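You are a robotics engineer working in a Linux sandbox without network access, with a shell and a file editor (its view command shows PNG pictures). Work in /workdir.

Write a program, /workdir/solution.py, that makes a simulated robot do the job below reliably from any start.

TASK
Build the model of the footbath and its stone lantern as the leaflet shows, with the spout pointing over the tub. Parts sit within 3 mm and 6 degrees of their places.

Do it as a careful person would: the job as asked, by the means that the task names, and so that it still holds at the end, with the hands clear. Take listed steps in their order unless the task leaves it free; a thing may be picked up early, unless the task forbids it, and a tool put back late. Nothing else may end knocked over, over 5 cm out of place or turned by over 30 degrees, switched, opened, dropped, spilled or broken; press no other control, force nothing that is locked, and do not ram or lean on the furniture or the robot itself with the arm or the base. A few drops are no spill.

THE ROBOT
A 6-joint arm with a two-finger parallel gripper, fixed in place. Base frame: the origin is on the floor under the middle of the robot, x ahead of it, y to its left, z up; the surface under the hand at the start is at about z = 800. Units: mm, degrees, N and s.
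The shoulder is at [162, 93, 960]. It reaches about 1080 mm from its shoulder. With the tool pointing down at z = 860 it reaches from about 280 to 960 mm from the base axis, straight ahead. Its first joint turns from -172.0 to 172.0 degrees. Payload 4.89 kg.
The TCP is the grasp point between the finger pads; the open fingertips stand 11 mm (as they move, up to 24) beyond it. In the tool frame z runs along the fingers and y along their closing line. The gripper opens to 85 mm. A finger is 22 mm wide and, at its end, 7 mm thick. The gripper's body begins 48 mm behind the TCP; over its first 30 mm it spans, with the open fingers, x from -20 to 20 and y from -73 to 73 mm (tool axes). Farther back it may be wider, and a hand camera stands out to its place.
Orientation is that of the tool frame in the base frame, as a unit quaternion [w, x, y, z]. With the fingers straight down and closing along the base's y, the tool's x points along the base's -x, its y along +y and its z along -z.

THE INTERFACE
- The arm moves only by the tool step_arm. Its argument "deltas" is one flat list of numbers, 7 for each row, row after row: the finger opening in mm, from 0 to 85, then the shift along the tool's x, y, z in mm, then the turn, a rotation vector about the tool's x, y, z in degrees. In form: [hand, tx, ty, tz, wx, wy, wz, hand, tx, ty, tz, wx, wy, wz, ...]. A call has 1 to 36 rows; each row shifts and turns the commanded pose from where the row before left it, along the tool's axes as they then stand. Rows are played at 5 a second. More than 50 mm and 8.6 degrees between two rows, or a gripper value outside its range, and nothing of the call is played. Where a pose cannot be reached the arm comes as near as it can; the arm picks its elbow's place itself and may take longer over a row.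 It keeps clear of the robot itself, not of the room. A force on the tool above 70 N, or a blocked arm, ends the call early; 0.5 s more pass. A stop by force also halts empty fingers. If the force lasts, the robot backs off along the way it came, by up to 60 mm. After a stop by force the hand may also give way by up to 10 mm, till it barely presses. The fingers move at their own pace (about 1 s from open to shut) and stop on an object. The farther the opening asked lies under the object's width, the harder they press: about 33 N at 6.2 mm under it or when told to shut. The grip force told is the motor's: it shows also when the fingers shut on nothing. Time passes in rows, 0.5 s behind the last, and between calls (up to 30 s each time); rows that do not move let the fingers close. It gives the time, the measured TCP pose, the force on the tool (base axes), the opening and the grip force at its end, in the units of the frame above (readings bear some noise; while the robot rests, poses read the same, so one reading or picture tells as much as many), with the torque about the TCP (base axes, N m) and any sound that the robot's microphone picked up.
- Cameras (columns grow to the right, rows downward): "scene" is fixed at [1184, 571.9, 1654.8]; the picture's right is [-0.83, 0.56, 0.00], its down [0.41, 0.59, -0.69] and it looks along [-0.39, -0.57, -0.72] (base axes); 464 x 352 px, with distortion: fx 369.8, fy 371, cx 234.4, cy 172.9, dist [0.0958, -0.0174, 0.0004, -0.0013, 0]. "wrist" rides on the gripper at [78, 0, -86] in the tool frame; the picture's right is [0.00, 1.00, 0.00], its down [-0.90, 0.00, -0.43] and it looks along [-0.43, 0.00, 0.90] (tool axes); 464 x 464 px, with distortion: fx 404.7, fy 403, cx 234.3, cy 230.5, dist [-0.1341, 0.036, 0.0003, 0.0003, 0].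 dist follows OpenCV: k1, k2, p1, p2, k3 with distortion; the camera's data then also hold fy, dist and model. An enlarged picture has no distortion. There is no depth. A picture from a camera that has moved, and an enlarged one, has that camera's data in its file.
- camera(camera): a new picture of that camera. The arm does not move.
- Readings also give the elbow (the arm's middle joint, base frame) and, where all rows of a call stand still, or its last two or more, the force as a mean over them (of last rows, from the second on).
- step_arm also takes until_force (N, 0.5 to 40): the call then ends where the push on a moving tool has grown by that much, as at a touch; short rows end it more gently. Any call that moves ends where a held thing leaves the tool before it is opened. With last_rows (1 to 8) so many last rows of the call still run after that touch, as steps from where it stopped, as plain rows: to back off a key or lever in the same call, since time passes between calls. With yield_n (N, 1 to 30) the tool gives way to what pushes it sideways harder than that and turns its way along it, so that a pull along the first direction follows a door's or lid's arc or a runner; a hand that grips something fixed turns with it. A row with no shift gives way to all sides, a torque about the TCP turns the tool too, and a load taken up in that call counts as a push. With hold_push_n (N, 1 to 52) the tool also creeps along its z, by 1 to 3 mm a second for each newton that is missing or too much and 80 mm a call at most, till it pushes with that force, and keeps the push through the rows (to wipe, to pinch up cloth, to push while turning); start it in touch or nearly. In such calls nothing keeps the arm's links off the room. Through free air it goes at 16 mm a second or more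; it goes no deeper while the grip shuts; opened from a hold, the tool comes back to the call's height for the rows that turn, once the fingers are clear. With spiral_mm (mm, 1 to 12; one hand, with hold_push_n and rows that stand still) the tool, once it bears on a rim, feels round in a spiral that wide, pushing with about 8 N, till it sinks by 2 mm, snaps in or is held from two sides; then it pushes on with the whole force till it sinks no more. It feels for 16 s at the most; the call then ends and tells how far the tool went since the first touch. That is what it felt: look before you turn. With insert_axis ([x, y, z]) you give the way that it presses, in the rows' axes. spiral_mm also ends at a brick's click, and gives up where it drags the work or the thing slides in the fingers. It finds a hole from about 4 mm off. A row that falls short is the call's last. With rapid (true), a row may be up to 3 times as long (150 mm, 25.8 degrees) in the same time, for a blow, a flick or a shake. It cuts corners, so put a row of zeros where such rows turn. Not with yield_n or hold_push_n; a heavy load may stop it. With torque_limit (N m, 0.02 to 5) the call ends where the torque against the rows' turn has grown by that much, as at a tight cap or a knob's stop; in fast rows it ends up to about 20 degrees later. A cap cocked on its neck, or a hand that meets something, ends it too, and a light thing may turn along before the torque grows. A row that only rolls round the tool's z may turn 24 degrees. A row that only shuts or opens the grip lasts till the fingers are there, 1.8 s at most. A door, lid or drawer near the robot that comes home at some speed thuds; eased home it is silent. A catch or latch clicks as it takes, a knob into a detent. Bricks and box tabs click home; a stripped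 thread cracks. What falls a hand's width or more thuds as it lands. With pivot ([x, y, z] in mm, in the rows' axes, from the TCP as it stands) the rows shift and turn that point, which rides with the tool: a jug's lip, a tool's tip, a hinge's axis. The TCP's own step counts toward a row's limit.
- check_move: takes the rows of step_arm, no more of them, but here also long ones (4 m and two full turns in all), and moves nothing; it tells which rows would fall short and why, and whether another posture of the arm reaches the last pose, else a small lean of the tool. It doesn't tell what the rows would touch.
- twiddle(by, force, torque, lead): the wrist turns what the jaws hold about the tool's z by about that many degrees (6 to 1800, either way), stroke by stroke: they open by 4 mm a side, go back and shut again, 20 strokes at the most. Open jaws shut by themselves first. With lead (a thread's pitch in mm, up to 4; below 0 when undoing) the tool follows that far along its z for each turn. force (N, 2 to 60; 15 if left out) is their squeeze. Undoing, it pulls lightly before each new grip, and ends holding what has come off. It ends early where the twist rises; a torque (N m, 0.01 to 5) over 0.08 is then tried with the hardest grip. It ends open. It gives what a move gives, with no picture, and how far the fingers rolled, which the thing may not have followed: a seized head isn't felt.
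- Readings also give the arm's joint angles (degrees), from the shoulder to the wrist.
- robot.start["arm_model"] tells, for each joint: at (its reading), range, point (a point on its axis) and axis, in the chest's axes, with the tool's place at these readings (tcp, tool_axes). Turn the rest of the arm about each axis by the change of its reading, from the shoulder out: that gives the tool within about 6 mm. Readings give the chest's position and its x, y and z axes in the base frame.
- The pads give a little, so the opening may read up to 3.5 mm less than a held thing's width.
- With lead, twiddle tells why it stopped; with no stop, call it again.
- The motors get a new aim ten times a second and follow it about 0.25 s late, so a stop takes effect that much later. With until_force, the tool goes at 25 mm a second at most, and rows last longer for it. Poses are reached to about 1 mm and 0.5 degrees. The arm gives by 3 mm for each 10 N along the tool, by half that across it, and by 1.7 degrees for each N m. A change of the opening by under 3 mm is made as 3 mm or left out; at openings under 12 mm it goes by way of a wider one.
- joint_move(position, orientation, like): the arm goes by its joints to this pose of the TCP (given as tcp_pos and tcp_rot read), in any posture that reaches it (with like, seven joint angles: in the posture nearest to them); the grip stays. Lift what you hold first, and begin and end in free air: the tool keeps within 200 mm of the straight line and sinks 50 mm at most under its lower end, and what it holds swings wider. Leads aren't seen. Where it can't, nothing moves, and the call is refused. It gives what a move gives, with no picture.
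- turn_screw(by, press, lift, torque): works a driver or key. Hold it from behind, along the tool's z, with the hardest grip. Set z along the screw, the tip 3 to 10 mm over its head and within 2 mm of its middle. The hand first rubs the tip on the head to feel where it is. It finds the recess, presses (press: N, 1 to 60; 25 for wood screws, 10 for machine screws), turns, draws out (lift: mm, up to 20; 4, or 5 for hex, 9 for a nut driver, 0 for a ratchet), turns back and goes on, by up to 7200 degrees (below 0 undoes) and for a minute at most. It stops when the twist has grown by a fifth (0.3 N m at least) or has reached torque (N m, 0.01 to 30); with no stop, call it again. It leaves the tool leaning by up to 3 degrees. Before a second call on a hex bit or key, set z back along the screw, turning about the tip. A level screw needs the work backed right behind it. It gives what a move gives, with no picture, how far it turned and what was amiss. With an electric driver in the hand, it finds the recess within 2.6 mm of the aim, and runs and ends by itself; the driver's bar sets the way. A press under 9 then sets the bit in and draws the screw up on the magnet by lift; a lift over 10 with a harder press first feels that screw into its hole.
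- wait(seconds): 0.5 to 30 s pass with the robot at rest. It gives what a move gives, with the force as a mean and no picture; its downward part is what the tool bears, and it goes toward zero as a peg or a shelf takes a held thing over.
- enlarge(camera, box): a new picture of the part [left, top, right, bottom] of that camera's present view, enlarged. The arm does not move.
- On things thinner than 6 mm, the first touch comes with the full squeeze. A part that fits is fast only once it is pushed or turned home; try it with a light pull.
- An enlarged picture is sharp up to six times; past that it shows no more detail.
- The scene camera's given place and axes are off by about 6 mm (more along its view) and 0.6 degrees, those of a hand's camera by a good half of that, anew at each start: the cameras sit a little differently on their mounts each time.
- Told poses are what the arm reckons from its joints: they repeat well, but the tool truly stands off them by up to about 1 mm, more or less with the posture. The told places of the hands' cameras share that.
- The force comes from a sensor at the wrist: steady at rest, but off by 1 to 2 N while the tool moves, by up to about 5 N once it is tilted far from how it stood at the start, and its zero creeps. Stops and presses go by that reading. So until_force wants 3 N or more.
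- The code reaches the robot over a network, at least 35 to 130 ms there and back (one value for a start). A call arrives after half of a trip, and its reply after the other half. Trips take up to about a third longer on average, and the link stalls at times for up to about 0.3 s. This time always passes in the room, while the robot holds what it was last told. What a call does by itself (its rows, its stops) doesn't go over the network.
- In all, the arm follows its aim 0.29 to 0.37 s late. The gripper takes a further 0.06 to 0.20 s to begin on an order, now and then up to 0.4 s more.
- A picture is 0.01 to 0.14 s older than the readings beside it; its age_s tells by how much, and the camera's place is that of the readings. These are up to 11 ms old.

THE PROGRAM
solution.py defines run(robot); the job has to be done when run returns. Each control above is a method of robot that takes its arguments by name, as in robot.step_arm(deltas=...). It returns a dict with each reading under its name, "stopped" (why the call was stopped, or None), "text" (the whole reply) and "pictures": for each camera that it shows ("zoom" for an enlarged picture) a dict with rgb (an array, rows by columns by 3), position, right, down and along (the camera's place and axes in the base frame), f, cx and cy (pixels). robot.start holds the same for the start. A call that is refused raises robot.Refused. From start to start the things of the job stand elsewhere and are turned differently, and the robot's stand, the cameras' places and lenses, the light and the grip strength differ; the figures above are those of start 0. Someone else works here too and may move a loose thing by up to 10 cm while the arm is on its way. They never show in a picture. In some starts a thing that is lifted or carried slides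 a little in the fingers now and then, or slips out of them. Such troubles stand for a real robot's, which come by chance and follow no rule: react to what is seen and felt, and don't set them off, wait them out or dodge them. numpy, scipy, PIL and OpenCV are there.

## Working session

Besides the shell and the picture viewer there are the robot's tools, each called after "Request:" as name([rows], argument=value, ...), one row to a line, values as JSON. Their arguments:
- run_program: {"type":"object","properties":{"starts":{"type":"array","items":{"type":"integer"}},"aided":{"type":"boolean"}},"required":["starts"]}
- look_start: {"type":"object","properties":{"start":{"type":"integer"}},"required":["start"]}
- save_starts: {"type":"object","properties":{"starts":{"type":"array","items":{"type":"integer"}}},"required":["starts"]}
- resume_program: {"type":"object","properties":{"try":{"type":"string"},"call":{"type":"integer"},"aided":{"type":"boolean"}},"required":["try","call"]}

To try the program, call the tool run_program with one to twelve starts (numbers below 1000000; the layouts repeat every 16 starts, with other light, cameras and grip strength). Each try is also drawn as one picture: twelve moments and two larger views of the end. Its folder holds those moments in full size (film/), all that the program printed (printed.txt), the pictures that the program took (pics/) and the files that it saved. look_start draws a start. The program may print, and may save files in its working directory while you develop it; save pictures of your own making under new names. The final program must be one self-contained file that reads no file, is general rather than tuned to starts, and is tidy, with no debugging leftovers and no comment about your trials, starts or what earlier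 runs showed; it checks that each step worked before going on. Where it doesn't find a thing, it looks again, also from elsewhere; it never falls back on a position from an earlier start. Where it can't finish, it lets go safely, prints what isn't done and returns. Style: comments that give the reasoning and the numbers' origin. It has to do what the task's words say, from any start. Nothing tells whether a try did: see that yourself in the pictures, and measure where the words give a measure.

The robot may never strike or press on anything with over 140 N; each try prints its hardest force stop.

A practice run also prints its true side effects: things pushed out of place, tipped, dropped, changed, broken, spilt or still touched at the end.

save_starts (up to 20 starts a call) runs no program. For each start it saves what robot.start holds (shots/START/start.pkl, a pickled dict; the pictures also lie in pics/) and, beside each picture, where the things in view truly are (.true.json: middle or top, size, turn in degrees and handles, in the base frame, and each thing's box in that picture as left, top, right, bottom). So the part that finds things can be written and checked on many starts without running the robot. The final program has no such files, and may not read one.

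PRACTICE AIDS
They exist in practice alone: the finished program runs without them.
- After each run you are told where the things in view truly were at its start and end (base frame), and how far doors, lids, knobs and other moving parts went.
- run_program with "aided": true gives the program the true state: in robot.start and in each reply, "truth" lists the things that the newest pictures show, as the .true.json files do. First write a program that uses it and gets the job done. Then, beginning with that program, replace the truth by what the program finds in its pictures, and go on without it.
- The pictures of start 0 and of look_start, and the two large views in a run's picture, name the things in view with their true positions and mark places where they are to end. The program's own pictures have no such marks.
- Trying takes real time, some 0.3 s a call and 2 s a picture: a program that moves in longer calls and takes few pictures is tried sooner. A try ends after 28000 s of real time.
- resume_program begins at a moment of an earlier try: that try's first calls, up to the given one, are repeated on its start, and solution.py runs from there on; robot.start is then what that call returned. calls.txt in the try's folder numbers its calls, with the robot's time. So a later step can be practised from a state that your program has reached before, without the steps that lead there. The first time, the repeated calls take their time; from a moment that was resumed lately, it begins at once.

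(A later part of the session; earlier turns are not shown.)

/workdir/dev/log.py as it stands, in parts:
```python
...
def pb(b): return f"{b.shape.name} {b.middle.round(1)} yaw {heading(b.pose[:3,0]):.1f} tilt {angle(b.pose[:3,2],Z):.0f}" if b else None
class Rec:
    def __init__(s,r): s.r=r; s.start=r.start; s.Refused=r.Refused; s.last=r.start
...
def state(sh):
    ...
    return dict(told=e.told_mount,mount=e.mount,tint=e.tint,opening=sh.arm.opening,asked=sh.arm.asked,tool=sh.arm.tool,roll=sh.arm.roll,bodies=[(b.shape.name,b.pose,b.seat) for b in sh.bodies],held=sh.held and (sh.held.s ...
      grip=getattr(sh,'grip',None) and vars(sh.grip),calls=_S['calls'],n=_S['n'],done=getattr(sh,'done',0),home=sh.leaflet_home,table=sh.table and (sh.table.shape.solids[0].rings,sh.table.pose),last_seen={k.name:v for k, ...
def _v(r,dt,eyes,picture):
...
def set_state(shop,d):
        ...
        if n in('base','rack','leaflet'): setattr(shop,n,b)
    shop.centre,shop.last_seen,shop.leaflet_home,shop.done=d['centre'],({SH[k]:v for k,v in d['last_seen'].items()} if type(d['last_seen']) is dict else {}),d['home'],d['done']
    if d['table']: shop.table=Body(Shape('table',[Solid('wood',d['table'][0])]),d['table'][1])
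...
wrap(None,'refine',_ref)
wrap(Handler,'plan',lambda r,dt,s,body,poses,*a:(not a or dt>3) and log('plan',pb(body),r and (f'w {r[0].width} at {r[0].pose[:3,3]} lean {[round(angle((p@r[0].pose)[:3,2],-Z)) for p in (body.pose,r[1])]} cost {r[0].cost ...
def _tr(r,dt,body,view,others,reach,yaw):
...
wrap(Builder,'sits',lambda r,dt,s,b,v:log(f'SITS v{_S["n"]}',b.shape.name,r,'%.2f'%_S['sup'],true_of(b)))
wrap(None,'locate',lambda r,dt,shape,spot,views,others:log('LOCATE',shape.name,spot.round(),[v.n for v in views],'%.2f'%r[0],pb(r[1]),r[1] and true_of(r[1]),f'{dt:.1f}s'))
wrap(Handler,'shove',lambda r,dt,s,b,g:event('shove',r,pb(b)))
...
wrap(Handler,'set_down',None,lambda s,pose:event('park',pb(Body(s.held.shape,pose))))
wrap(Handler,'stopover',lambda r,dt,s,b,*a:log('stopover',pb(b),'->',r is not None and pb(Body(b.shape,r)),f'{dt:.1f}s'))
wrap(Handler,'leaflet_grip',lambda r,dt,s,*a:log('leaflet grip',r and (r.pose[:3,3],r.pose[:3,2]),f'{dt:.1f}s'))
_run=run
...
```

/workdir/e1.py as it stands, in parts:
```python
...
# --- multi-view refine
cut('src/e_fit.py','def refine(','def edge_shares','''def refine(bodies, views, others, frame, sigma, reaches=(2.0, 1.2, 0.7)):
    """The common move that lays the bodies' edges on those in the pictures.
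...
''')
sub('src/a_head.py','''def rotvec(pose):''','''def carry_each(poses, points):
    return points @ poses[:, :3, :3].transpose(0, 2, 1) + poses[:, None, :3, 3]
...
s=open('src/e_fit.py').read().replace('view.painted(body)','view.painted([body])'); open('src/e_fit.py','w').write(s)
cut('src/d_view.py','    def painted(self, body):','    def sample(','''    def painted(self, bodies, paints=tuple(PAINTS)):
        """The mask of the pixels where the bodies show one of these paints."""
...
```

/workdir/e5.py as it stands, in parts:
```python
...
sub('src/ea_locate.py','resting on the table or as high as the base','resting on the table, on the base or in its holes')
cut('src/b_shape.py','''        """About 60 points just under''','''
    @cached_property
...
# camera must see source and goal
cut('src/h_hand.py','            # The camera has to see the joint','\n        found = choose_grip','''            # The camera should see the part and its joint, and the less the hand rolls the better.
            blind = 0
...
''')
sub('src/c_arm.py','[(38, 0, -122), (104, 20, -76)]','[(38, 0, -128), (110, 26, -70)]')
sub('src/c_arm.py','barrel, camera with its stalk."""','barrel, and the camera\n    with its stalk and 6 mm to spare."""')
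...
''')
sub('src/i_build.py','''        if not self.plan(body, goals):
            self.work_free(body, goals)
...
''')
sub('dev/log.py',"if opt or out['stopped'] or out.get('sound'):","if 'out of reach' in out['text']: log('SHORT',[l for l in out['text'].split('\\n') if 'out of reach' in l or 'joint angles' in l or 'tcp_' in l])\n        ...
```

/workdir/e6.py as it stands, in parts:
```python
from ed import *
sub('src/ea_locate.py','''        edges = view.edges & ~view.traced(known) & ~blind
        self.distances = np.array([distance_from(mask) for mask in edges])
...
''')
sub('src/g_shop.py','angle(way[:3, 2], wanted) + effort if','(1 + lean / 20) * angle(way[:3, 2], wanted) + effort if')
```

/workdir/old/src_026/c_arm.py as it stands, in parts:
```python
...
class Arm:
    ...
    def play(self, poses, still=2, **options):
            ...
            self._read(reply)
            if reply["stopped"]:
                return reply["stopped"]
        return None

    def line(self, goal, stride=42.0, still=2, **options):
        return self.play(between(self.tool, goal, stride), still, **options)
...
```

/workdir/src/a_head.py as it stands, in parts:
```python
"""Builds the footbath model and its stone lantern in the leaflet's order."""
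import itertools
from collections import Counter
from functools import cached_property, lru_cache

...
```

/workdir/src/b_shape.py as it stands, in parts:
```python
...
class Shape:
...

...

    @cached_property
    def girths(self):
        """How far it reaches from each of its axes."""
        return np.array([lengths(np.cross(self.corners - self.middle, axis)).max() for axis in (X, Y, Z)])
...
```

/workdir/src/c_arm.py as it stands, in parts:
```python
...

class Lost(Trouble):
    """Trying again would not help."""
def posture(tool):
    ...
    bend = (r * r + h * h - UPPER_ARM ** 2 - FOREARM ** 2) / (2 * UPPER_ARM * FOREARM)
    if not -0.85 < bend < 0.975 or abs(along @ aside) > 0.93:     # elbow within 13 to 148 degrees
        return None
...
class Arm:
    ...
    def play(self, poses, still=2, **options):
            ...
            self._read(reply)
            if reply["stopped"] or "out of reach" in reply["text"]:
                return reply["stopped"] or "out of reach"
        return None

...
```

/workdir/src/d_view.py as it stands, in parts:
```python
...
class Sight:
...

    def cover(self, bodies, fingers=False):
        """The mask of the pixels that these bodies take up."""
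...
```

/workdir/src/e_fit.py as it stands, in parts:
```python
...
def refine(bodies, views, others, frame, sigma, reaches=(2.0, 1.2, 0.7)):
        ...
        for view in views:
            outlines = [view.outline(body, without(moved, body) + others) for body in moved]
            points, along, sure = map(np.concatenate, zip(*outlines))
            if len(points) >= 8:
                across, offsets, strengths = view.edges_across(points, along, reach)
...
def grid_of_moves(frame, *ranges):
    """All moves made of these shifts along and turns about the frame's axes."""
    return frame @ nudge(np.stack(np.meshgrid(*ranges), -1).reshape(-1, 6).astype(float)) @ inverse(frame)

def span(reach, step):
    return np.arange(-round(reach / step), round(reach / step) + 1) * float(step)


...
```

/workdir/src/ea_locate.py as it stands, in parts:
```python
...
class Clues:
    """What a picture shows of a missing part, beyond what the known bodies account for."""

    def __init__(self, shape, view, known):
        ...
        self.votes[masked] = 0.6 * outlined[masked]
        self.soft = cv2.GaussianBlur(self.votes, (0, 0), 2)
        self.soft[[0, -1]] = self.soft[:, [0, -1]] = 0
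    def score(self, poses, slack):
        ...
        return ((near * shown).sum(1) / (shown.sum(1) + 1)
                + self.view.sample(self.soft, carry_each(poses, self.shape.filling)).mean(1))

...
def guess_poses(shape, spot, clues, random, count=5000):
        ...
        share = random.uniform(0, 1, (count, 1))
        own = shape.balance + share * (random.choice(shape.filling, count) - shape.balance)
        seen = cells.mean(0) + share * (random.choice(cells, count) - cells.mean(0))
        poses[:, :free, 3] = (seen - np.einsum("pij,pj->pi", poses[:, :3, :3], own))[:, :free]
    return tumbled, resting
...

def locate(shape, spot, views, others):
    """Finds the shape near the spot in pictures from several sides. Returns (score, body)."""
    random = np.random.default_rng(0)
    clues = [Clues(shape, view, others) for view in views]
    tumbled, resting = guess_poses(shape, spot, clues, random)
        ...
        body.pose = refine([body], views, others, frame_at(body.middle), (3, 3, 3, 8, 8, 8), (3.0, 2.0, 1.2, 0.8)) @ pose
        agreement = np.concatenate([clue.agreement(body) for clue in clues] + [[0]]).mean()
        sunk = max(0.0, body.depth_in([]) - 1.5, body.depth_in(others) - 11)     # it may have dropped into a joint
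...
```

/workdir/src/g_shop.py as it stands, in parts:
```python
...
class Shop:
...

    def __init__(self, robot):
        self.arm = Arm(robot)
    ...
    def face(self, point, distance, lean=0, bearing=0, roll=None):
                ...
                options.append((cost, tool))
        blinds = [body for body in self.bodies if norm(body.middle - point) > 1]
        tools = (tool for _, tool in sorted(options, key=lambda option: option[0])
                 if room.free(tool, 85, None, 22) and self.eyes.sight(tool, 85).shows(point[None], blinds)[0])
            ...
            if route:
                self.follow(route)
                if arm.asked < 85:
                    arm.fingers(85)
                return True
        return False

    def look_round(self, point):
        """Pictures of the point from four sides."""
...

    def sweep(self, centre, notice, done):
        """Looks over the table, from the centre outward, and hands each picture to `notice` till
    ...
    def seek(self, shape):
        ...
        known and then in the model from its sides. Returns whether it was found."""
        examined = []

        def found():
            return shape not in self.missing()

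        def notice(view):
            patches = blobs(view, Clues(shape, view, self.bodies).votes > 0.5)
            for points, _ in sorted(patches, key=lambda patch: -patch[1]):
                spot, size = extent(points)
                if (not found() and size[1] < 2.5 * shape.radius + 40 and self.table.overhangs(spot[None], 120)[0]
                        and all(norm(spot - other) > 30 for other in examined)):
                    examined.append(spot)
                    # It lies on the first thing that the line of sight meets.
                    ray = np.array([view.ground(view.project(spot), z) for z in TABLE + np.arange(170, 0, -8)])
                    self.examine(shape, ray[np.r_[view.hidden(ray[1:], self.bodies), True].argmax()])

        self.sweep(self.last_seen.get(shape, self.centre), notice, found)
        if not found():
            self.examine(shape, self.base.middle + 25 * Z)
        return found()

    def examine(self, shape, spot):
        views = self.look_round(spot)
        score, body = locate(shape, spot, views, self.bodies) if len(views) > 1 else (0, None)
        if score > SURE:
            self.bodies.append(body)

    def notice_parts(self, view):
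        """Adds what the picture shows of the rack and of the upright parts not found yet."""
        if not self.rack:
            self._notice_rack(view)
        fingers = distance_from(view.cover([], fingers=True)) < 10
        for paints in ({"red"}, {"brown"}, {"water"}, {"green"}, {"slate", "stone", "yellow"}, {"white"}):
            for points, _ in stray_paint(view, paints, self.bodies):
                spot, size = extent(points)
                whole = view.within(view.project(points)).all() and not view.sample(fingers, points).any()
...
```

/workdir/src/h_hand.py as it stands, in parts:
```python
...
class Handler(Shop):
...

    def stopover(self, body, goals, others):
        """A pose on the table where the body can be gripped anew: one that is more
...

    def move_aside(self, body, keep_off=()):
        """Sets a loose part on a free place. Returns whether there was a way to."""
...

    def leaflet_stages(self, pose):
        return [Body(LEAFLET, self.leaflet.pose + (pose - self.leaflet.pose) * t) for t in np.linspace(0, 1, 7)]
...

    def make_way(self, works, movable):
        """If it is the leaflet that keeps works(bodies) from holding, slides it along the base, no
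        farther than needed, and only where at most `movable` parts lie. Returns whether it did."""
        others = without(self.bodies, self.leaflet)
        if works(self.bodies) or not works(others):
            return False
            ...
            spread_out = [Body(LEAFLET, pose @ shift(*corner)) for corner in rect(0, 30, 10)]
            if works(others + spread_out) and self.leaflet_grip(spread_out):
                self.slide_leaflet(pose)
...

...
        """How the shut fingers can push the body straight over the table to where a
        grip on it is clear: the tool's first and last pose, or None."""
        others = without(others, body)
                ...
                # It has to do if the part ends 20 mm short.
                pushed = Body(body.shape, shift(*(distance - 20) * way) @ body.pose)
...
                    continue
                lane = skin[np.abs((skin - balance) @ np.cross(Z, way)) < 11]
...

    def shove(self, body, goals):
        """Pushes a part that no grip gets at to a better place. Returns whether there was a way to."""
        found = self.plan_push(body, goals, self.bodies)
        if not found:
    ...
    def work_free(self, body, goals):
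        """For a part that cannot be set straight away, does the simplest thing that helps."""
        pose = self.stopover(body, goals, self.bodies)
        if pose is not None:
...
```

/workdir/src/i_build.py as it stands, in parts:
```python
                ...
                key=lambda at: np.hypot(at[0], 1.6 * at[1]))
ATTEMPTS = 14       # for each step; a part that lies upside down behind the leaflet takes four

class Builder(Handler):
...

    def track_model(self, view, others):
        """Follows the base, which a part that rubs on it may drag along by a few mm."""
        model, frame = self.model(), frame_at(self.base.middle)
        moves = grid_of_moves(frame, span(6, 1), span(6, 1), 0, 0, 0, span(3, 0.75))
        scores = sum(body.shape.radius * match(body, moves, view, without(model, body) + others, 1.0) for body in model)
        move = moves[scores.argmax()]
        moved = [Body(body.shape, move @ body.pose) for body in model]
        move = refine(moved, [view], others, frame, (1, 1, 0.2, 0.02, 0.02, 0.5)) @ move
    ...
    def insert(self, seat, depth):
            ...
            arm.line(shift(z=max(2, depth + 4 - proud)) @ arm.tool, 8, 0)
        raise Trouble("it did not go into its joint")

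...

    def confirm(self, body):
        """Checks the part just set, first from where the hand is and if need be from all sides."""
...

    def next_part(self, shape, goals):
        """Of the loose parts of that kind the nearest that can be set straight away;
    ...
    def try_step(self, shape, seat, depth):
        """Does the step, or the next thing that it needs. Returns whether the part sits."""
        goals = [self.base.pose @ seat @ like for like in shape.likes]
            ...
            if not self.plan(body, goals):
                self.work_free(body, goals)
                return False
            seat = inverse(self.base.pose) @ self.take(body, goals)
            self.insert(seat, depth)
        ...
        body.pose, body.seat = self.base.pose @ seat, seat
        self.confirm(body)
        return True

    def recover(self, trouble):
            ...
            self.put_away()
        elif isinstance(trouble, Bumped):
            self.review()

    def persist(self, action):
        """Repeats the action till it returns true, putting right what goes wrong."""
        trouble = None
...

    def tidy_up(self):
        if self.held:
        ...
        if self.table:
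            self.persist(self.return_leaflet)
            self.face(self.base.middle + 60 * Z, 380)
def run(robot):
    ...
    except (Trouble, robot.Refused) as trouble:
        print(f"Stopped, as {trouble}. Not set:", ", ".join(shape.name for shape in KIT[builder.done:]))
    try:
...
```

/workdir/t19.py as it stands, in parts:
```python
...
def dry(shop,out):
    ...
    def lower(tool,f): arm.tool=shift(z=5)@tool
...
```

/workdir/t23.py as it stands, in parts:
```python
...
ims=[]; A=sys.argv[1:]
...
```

View /workdir/view/a.png

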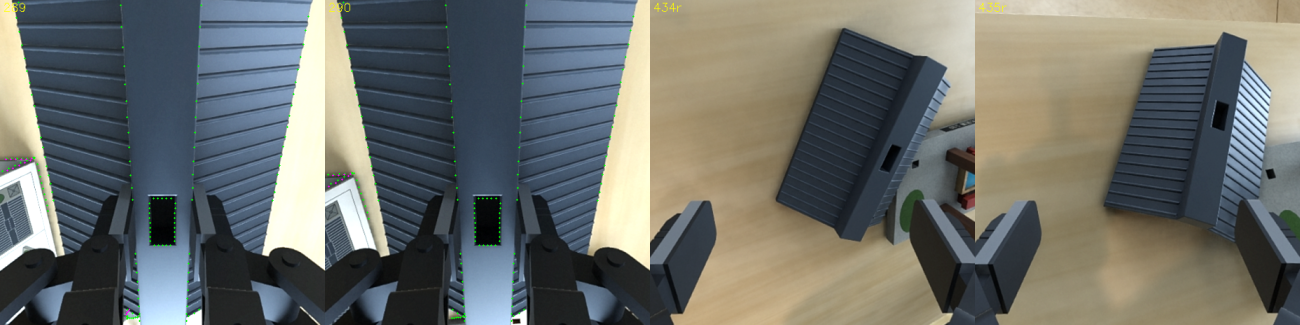

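```bash
cd /workdir && export OMP_NUM_THREADS=1 OPENBLAS_NUM_THREADS=1; cat > e7.py <<'E'
from ed import *
sub('src/c_arm.py','if not -0.85 < bend < 0.975 or abs(along @ aside) > 0.93:     # elbow within 13 to 148 degrees','if not -0.74 < bend < 0.975 or abs(along @ aside) > 0.93:     # elbow within 13 to 138 degrees')
sub('src/d_view.py','    def cover(self','''    def outlines(self, bodies, others):
        """The same for several bodies together."""
        return [np.concatenate(column) for column in zip(*(self.outline(body, without(bodies, body) + others) for body in bodies))]

    def cover(self''')
cut('src/e_fit.py','            outlines = [view.outline','            if len(points) >= 8','''            points, along, sure = view.outlines(moved, others)
''')
cut('src/e_fit.py','    """All moves made of','\n\ndef span','''    """All moves made of these shifts along and turns about the frame's axes, the least first."""
    steps = np.stack(np.meshgrid(*ranges), -1).reshape(-1, 6).astype(float)
    return frame @ nudge(steps[np.argsort(lengths(steps))]) @ inverse(frame)
''')
cut('src/b_shape.py','''    @cached_property
    def filling''','''
    @cached_property
    def balance''','''    def filling(self, paints):
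        """Some points on its faces of these paints, 2 mm in from their outline."""
        points = [spread(corners, 3) for paint, corners, _ in self.marks if paint in paints]
        for solid in self.solids:
            skin = np.vstack([spread(face, 3) for face, _ in solid.faces])
            points += [skin - 2 * unit(skin - solid.corners.mean(0))] * (solid.paint in paints)
        points = np.vstack(points)
        # Each next one is the farthest from those before it, so the corners are among them.
        picks, apart = [], lengths(points - self.middle)
        for _ in range(60):
            picks.append(points[apart.argmax()])
            apart = np.minimum(apart, lengths(points - picks[-1]))
        return np.array(picks)
''')
cut('src/ea_locate.py','    """What a picture shows of a missing','        self.soft = cv2','''    """What a picture shows of a missing part's faces of these paints, beyond what the known bodies account for."""

    def __init__(self, shape, paints, view, known):
        self.shape, self.view, self.filling = shape, view, shape.filling(paints)
        blind = distance_from(view.cover([body for body in known if body.shape is LEAFLET], fingers=True)) < 5
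        self.open = ~blind & ~view.cover([body for body in known if body.shape in KIT])
        strange = np.array([distance_from(mask) for mask in view.edges & ~view.traced(known) & ~blind])
        self.strange = strange.min(0) < 2
        self.distances = np.minimum(strange, view.edge_distances + 1.5)     # known edges count for less
        # A pixel speaks for the part (1) or against it (-1); neither where it could be hidden or look like another.
        alike = paints | (GREYS if paints & GREYS else set())
        self.votes = np.where(view.paint(paints) > 0.5, 1.0, -1.0 * self.open)
        self.votes[blind | (distance_from(view.painted(known, alike | {"hole"})) < 4)] = 0
        # Grey on the grey base, and bare wood anywhere, is given away by its edges alone.
        masked = (view.painted(known, alike & {"plate"}) | ("wood" in alike)) & self.open & (self.votes < 1)
        outlined = ndimage.binary_fill_holes(ndimage.binary_closing(self.strange, iterations=8))
        self.votes[masked] = 0.6 * ndimage.binary_opening(outlined, iterations=4)[masked]
''')
sub('src/ea_locate.py','carry_each(poses, self.shape.filling)','carry_each(poses, self.filling)')
sub('src/ea_locate.py','''        own = shape.balance + share * (random.choice(shape.filling, count) - shape.balance)
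        seen = cells.mean(0) + share * (random.choice(cells, count) - cells.mean(0))
''','''        own, seen = ((1 - share) * points.mean(0) + share * random.choice(points, count)
                     for points in (clues[0].filling, cells))
''')
sub('src/ea_locate.py','def locate(shape, spot,','def locate(shape, paints, spot,')
sub('src/ea_locate.py','Clues(shape, view, others)','Clues(shape, paints, view, others)')
cut('src/ea_locate.py','        agreement = np.concatenate',None,'''        fits.append((credit(body, clues, others), body))
    return likeliest(fits)
''')
sub('src/ea_locate.py','def locate(','''def credit(body, clues, others):
    """The body's backing, lessened if its paint is wrong, if its edges are
    mostly those of known things, or if it lies inside one."""
    agreement = np.concatenate([[0]] + [clue.agreement(body) for clue in clues]).mean()
    novelty = np.concatenate([[0]] + [clue.view.sample(clue.strange, clue.view.outline(body, others)[0]) for clue in clues]).mean()
    joint = 11 if body.shape.tilt(body.pose) < 20 else 3        # upright, it may have dropped into a hole
    sunk = max(0.0, body.depth_in([]) - 1.5, body.depth_in(others) - joint)
    return (backing(body, [clue.view for clue in clues], others)
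            * min(1.0, 0.25 + agreement) * min(1.0, 0.4 + 2 * novelty) - 0.05 * sunk)


def locate(''')
# shop
cut('src/g_shop.py','    def look_round(','    def sweep(','''    def look_round(self, point, radius):
        """Pictures from four sides of what lies within the radius round the point."""
        return [self.eyes.wide() for bearing in (45, 135, 225, 315)
                if any(self.face(point, distance + 1.2 * radius, 35, bearing) for distance in (240, 320))]

''')
cut('src/g_shop.py','        examined = []\n','    def notice_parts','''        def found():
            return shape not in self.missing()

        def notice(view):
            patches = blobs(view, Clues(shape, paints, view, self.bodies).votes > 0.5)
            for points, _ in sorted(patches, key=lambda patch: -patch[1]):
                spot, size = extent(points)
                if (not found() and size[1] < 2.5 * shape.radius + 40 and self.table.overhangs(spot[None], 120)[0]
                        and all(norm(spot - other) > 30 for other in examined)):
                    examined.append(spot)
                    # It lies on the first thing that the line of sight meets.
                    ray = np.array([view.ground(view.project(spot), z) for z in TABLE + np.arange(170, 0, -8)])
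                    self.examine(shape, paints, ray[np.r_[view.hidden(ray[1:], self.bodies), True].argmax()])

        # Bare wood gives many false leads, so it is looked for last.
        for paints in [shape.paints - {"wood"}] + [shape.paints] * ("wood" in shape.paints):
            examined = []
            if not self.sweep(self.last_seen.get(shape, self.centre), notice, found):
                self.examine(shape, paints, self.base.middle + 25 * Z)
        return found()

    def examine(self, shape, paints, spot):
        """Adds the part if it lies near the spot. Where that is in doubt, it looks again, better aimed."""
        for _ in range(2):
            views = self.look_round(spot, shape.radius)
            score, body = locate(shape, paints, spot, views, self.bodies) if len(views) > 1 else (0, None)
            if score > SURE:
                self.bodies.append(body)
            if not 0.4 < score <= SURE:
                break
            spot = body.middle

''')
sub('src/g_shop.py','''        blinds = [body for body in self.bodies if norm(body.middle - point) > 1]
''','''        blinds = [body for body in self.bodies if body is self.leaflet or not body.overhangs(point[None])[0]]
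''')
sub('src/g_shop.py','''                self.follow(route)
                if arm.asked < 85:
                    arm.fingers(85)
                return True
''','''                with contextlib.suppress(OutOfReach):
                    self.follow(route)
                    if arm.asked < 85:
                        arm.fingers(85)
                    return True
''')
sub('src/a_head.py','import itertools','import contextlib\nimport itertools')
sub('src/c_arm.py','''            if reply["stopped"] or "out of reach" in reply["text"]:
                return reply["stopped"] or "out of reach"
''','''            if reply["stopped"]:
                return reply["stopped"]
            if "out of reach" in reply["text"]:
                raise OutOfReach("the arm fell short")
''')
sub('src/c_arm.py','class Lost(','''class OutOfReach(Trouble):
    """The robot would not take a pose that seemed to be within its reach."""


class Misfit(Trouble):
    """A part does not go into its joint."""


class Lost(''')
# handler
cut('src/h_hand.py','    def stopover(','    def move_aside','''    def stopovers(self, body, goals):
        """Lists of poses on the table where the body would be a step nearer to a goal:
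        more upright, or so that it can be set or stood up from there."""
        shape, tilt, others = body.shape, body.shape.tilt(body.pose), without(self.bodies, body)
        lying = sorted((rest for rest in shape.rests[1:] if shape.tilt(rest) < tilt + 45),
                       key=lambda rest: (shape.tilt(rest) > tilt - 30, carry(rest, shape.balance)[2]))
        for rest in shape.rests[:1] + lying:
            for poses in itertools.islice(self.free_places(shape, rest, (body.middle + self.base.middle) / 2, others), 3):
                if shape.tilt(rest) > tilt - 30:
                    stands = [shift(*carry(poses[0], shape.middle)[:2]) @ turn(z=yaw) @ shape.rests[0]
                              for yaw in range(0, 360, 60) if tilt > 30]
                    poses = [pose for pose in poses if self.plan(Body(shape, pose), goals + stands, others)]
                if poses:
                    yield poses

''')
sub('src/h_hand.py','    def leaflet_stages(','''    def clear_round(self, body, works):
        """If it is loose neighbours that keep works(body, bodies) from holding,
        moves one of them aside. Returns whether it did."""
        neighbours = sorted(without(self.loose(), body), key=lambda other: norm(other.middle - body.middle))
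        staying, in_the_way = without(self.bodies, *neighbours), []
        if not works(body, staying):
            return False
        for other in reversed(neighbours):
            (staying if works(body, staying + [other]) else in_the_way).append(other)
        return any(map(self.move_aside, in_the_way))

    def leaflet_stages(''')
sub('src/h_hand.py','''    def make_way(self, works, movable):
        """If it is the leaflet that keeps works(bodies) from holding, slides it along the base, no
        farther than needed,''','''    def make_way(self, body, works, movable):
        """If it is the leaflet that keeps works(body, bodies) from holding, slides it along the base,
        no farther than needed,''')
sub('src/h_hand.py','works(self.bodies) or not works(others)','works(body, self.bodies) or not works(body, others)')
sub('src/h_hand.py','works(others + spread_out)','works(body, others + spread_out)')
sub('src/h_hand.py','''    def plan_push(self, body, goals, others):
        """How the shut fingers can push the body straight over the table to where a
        grip on it is clear: the tool's first and last pose, or None."""''','''    def plan_push(self, works, body, others):
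        """How the shut fingers can push the body straight over the table to where
        works(body, others) holds: the tool's first and last pose, or None."""''')
sub('src/h_hand.py','''                pushed = Body(body.shape, shift(*(distance - 20) * way) @ body.pose)
                if not self.plan(pushed, goals if body.shape.tilt(body.pose) < 10 else [pushed.pose], others):
''','''                if not works(Body(body.shape, shift(*(distance - 20) * way) @ body.pose), others):
''')
sub('src/h_hand.py','def shove(self, body, goals)','def shove(self, body, works)')
sub('src/h_hand.py','self.plan_push(body, goals, self.bodies)','self.plan_push(works, body, self.bodies)')
cut('src/h_hand.py','        pose = self.stopover(body, goals, self.bodies)',None,'''        aims = [goals]
        for poses in self.stopovers(body, goals):
            if self.plan(body, poses):
                self.set_down(self.take(body, poses))
                return
            aims.append(poses)

        def works(part, bodies):
            return self.plan(part, [part.pose], bodies) and any(self.plan(part, poses, bodies) for poses in aims)

        if not (self.make_way(body, works, [])
                or self.shove(body, works)
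                or self.make_way(body, works, self.loose())
                or self.clear_round(body, works)
                or self.make_way(body, partial(self.plan_push, works), self.loose())
                or self.clear_round(body, partial(self.plan_push, works))):
            raise Lost(f"the hand cannot get at the {body.shape.name}")
''')
sub('src/a_head.py','cached_property, lru_cache','cached_property, lru_cache, partial')
# builder
cut('src/i_build.py','''        moves = grid_of_moves(frame, span(6''','        moved = [Body','''        points, along, sure = view.outlines(model, others)
        if sure.sum() < 60:     # the part in the hand hides it
            return
        moves = grid_of_moves(frame, span(6, 1), span(6, 1), 0, 0, 0, span(3, 0.75))
        scores = edge_nearness(points[sure], along[sure], moves, view, view.edge_distances, 1.0).mean(1)
        move = moves[scores.argmax() if scores.max() > scores[0] + 0.08 else 0]
''')
sub('src/i_build.py','raise Trouble("it did not go into its joint")','raise Misfit("it did not go into its joint")')
cut('src/i_build.py','    def confirm(','    def next_part','''    def inspect(self, parts):
        """Checks these parts of the model from all sides. One that is out of place counts as missing again."""
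        views = self.look_round(np.mean([body.middle for body in parts or [self.base]], 0), 70)
        for view in views:
            self.track_model(view, [])
        for body in parts:
            if not self.sits(body, views):
                self.forget(body)

    def open_steps(self):
        return [(shape, seat, depth) for shape, seat, depth in STEPS
                if not any(body.shape is shape and shape.apart(body.seat, seat) < 1 for body in self.model()[1:])]

''')
sub('src/i_build.py','''        self.confirm(body)
        return True
''','''        self.track_model(self.eyes.wide(), [])
        if not self.sits(body, [self.eyes.close(body.corners, 15)]):
            self.inspect([body])
''')
sub('src/i_build.py','''                self.work_free(body, goals)
                return False
''','''                self.work_free(body, goals)
                return
''')
sub('src/i_build.py','"""Does the step, or the next thing that it needs. Returns whether the part sits."""','"""Does the step and checks it, or does the next thing that it needs."""')
cut('src/i_build.py','''    def __init__(self, robot):''','    def track_model','')
sub('src/i_build.py','''        elif isinstance(trouble, Bumped):
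            self.review()
''','''        if isinstance(trouble, Bumped):
            self.review()
        if isinstance(trouble, Misfit):
            self.inspect(self.model()[1:][-1:])
''')
cut('src/i_build.py','    def persist(','    def tidy_up','''    def persist(self, action, done):
        """Repeats the action till done() holds, putting right what goes wrong."""
        trouble = None
        for _ in range(ATTEMPTS):
            try:
                if trouble:
                    self.recover(trouble)
                    trouble = None
                if done():
                    return
                action()
            except Lost:
                raise
            except Trouble as new_trouble:
                trouble = new_trouble
        raise trouble or Trouble("it took too many attempts")

    def build(self):
        self.survey()
        for left in reversed(range(len(STEPS))):
            self.persist(lambda: self.try_step(*self.open_steps()[0]), lambda: len(self.open_steps()) <= left)

    def leaflet_is_home(self):
        return lengths(self.leaflet.corners - carry(self.leaflet_home, LEAFLET.corners)).max() < 20

''')
sub('src/i_build.py','self.persist(self.return_leaflet)','self.persist(lambda: self.slide_leaflet(self.leaflet_home), self.leaflet_is_home)')
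sub('src/i_build.py','shape.name for shape in KIT[builder.done:]','shape.name for shape, _, _ in builder.open_steps()')
sub('src/i_build.py','ATTEMPTS = 14       # for each step; a part that lies upside down behind the leaflet takes four','ATTEMPTS = 20       # for each step; a part that lies upside down in a tight corner takes six')
sub('dev/log.py',"done=getattr(sh,'done',0)","done=sh.done")
sub('dev/log.py',"shop.leaflet_home,shop.done=","shop.leaflet_home,_=")
sub('dev/log.py',"class Rec:","Builder.done=property(lambda s:20-len(s.open_steps()))\nclass Rec:")
cut('dev/log.py',"wrap(Handler,'stopover'","wrap(Handler,'leaflet_grip'","")
sub('dev/log.py',"(not a or dt>3) and log('plan'","(not a and r and pb(body)!=_S.get('lp') and not _S.__setitem__('lp',pb(body))) and log('plan'")
sub('dev/log.py',"shape,spot,views,others:log('LOCATE'","shape,paints,spot,views,others:log('LOCATE'")
sub('t23.py','locate(shape,spot,V','locate(shape,P(shape),spot,V'); sub('t23.py','Clues(shape,v','Clues(shape,P(shape),v'); sub('t23.py','ims=[]; A=sys.argv[1:]','ims=[]; A=[a for a in sys.argv[1:] if a!="-w"]; P=lambda s:s.paints if "-w" in sys.argv else s.paints-{"wood"}')
sub('t19.py','shop.confirm=lambda b:True','shop.sits=lambda *a:True; shop.track_model=lambda *a:0; shop.eyes.wide=shop.eyes.close=lambda *a:0')
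E
python3 e7.py && python3 build.py log drop; python3 t23.py 029_start13:412:420:434:439:443:49:116:236:261 029_start12:48:68:76:89 028_start14:39 | cut -c1-150; python3 t23.py -w 029_start14:40:76:80 029_start12:56 028_start1:54 | cut -c1-150
```

```text
built 2216 lines
029_start13 49 0.77 -> 0.77 spout [ 725.2 -187.6  820.1] yaw 94.7 tilt 2 (array([-0.2,  0.6, -0.1]), 0) 3.4s
029_start13 116 0.82 -> 0.82 post [753.2 -98.1 844.4] yaw 159.4 tilt 90 (array([-0.2, -0.9, -0.4]), 90) 3.1s
029_start13 236 0.96 -> 0.96 gable [723.   96.1 813.7] yaw 7.1 tilt 65 (array([-0. , -1.1, -0.7]), 65) 3.9s
029_start13 261 0.74 -> 0.74 long beam [758.7 118.  880.4] yaw -129.2 tilt 90 (array([ 1.3, -0. , -0.4]), 90) 3.4s
029_start13 412 0.42 -> 0.72 roof [816.5 120.1 835.3] yaw 150.2 tilt 5 (array([-0.5, -2.1, -0.3]), 8) 4.1s
029_start13 420 0.31 -> 0.25 roof [777.9  76.8 872.2] yaw 57.2 tilt 148 (array([ 38.1,  41.2, -37.2]), 8) 4.4s
029_start13 434 0.62 -> 0.67 roof [816.2 120.5 835.6] yaw 149.8 tilt 5 (array([-0.2, -2.5, -0.6]), 8) 3.6s
029_start13 439 0.46 -> 0.68 roof [816.4 119.9 835.6] yaw 150.3 tilt 5 (array([-0.4, -1.9, -0.6]), 8) 3.9s
029_start13 443 0.37 -> 0.71 roof [816.2 118.8 836.5] yaw -29.9 tilt 7 (array([-0.2, -0.8, -1.5]), 8) 4.1s
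029_start12 48 0.45 -> 0.41 tub [ 702.8 -145.4  858.4] yaw 161.3 tilt 87 (array([ 21.2,  13.4, -32.4]), 0) 3.1s
029_start12 68 0.53 -> 0.39 tub [612.9 -13.1 963.4] yaw 40.1 tilt 76 (array([ 111.1, -118.9, -137.4]), 0) 3.6s
029_start12 76 0.66 -> 0.25 tub [597.2 -76.1 961.9] yaw 160.7 tilt 111 (array([ 126.8,  -55.9, -135.9]), 0) 3.3s
029_start12 89 0.82 -> 0.83 spout [ 750.4 -468.7  833.2] yaw -160.4 tilt 90 (array([ 0.6, -0.3,  1.8]), 90) 4.0s
028_start14 39 0.45 -> 0.16 tub [632.9 -65.  821.3] yaw 89.9 tilt 70 (array([-7.9,  3. , -1.3]), 0) 3.6s
029_start14 40 0.57 -> 0.29 tub [ 730.6 -293.1  810.7] yaw -174.5 tilt 3 (array([-80.6, 230.1,  15.3]), 0) 3.8s
029_start14 76 0.59 -> 0.35 tub [ 730.2 -293.   810. ] yaw 5.4 tilt 1 (array([-80.2, 230. ,  16. ]), 0) 3.7s
029_start14 80 0.70 -> 0.27 tub [ 792.7 -288.1  811.7] yaw 5.7 tilt 176 (array([-142.7,  225.1,   14.3]), 0) 3.5s
029_start12 56 0.60 -> 0.26 tub [ 749.5 -343.   810.1] yaw -97.7 tilt 1 (array([-25.5, 211. ,  15.9]), 0) 3.6s
028_start1 54 0.41 -> 0.81 tub [826.9 -10.3 820.7] yaw -140.5 tilt 90 (array([ 0.1, -0.7, -0.7]), 90) 3.3s
```

```bash
cd /workdir && ls && wc -l src/*.py dev/*.py
```

```text
bases.pkl
build.py
calibs.pkl
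crop.py
dev
e1.py
e2.py
e3.py
e4.py
e5.py
e6.py
e7.py
ed.py
ev.sh
explore_lib.py
fix.pkl
he18.pkl
layouts.pkl
m1.py
m2.py
m3.py
measure.py
mklayouts.py
mont.py
newcal.pkl
o1.txt
o2.txt
old
pics
runs
shots
show.py
solution.py
src
start0
stats.py
t1.py
t10.py
t11.py
t12.py
t13.py
t14.py
t15.py
t16.py
t17.py
t18.py
t19.py
t2.py
t20.py
t21.py
t22.py
t23.py
t24.py
t3.py
t4.py
t5.py
t6.py
t7.py
t8.py
t9.py
view
    84 src/a_head.py
   345 src/b_shape.py
   233 src/c_arm.py
   242 src/d_view.py
   228 src/e_fit.py
   112 src/ea_locate.py
   113 src/f_grip.py
   247 src/g_shop.py
   326 src/h_hand.py
   181 src/i_build.py
     8 dev/bias.py
    20 dev/cm.py
     8 dev/drop.py
    30 dev/feel.py
    13 dev/lag.py
    93 dev/log.py
    14 dev/pos.py
    22 dev/probe.py
     9 dev/roofmap.py
    17 dev/survey0.py
     6 dev/survey1.py
    12 dev/touch.py
    14 dev/try1.py
     9 dev/try2.py
    14 dev/under.py
    35 dev/util.py
  2435 total
```

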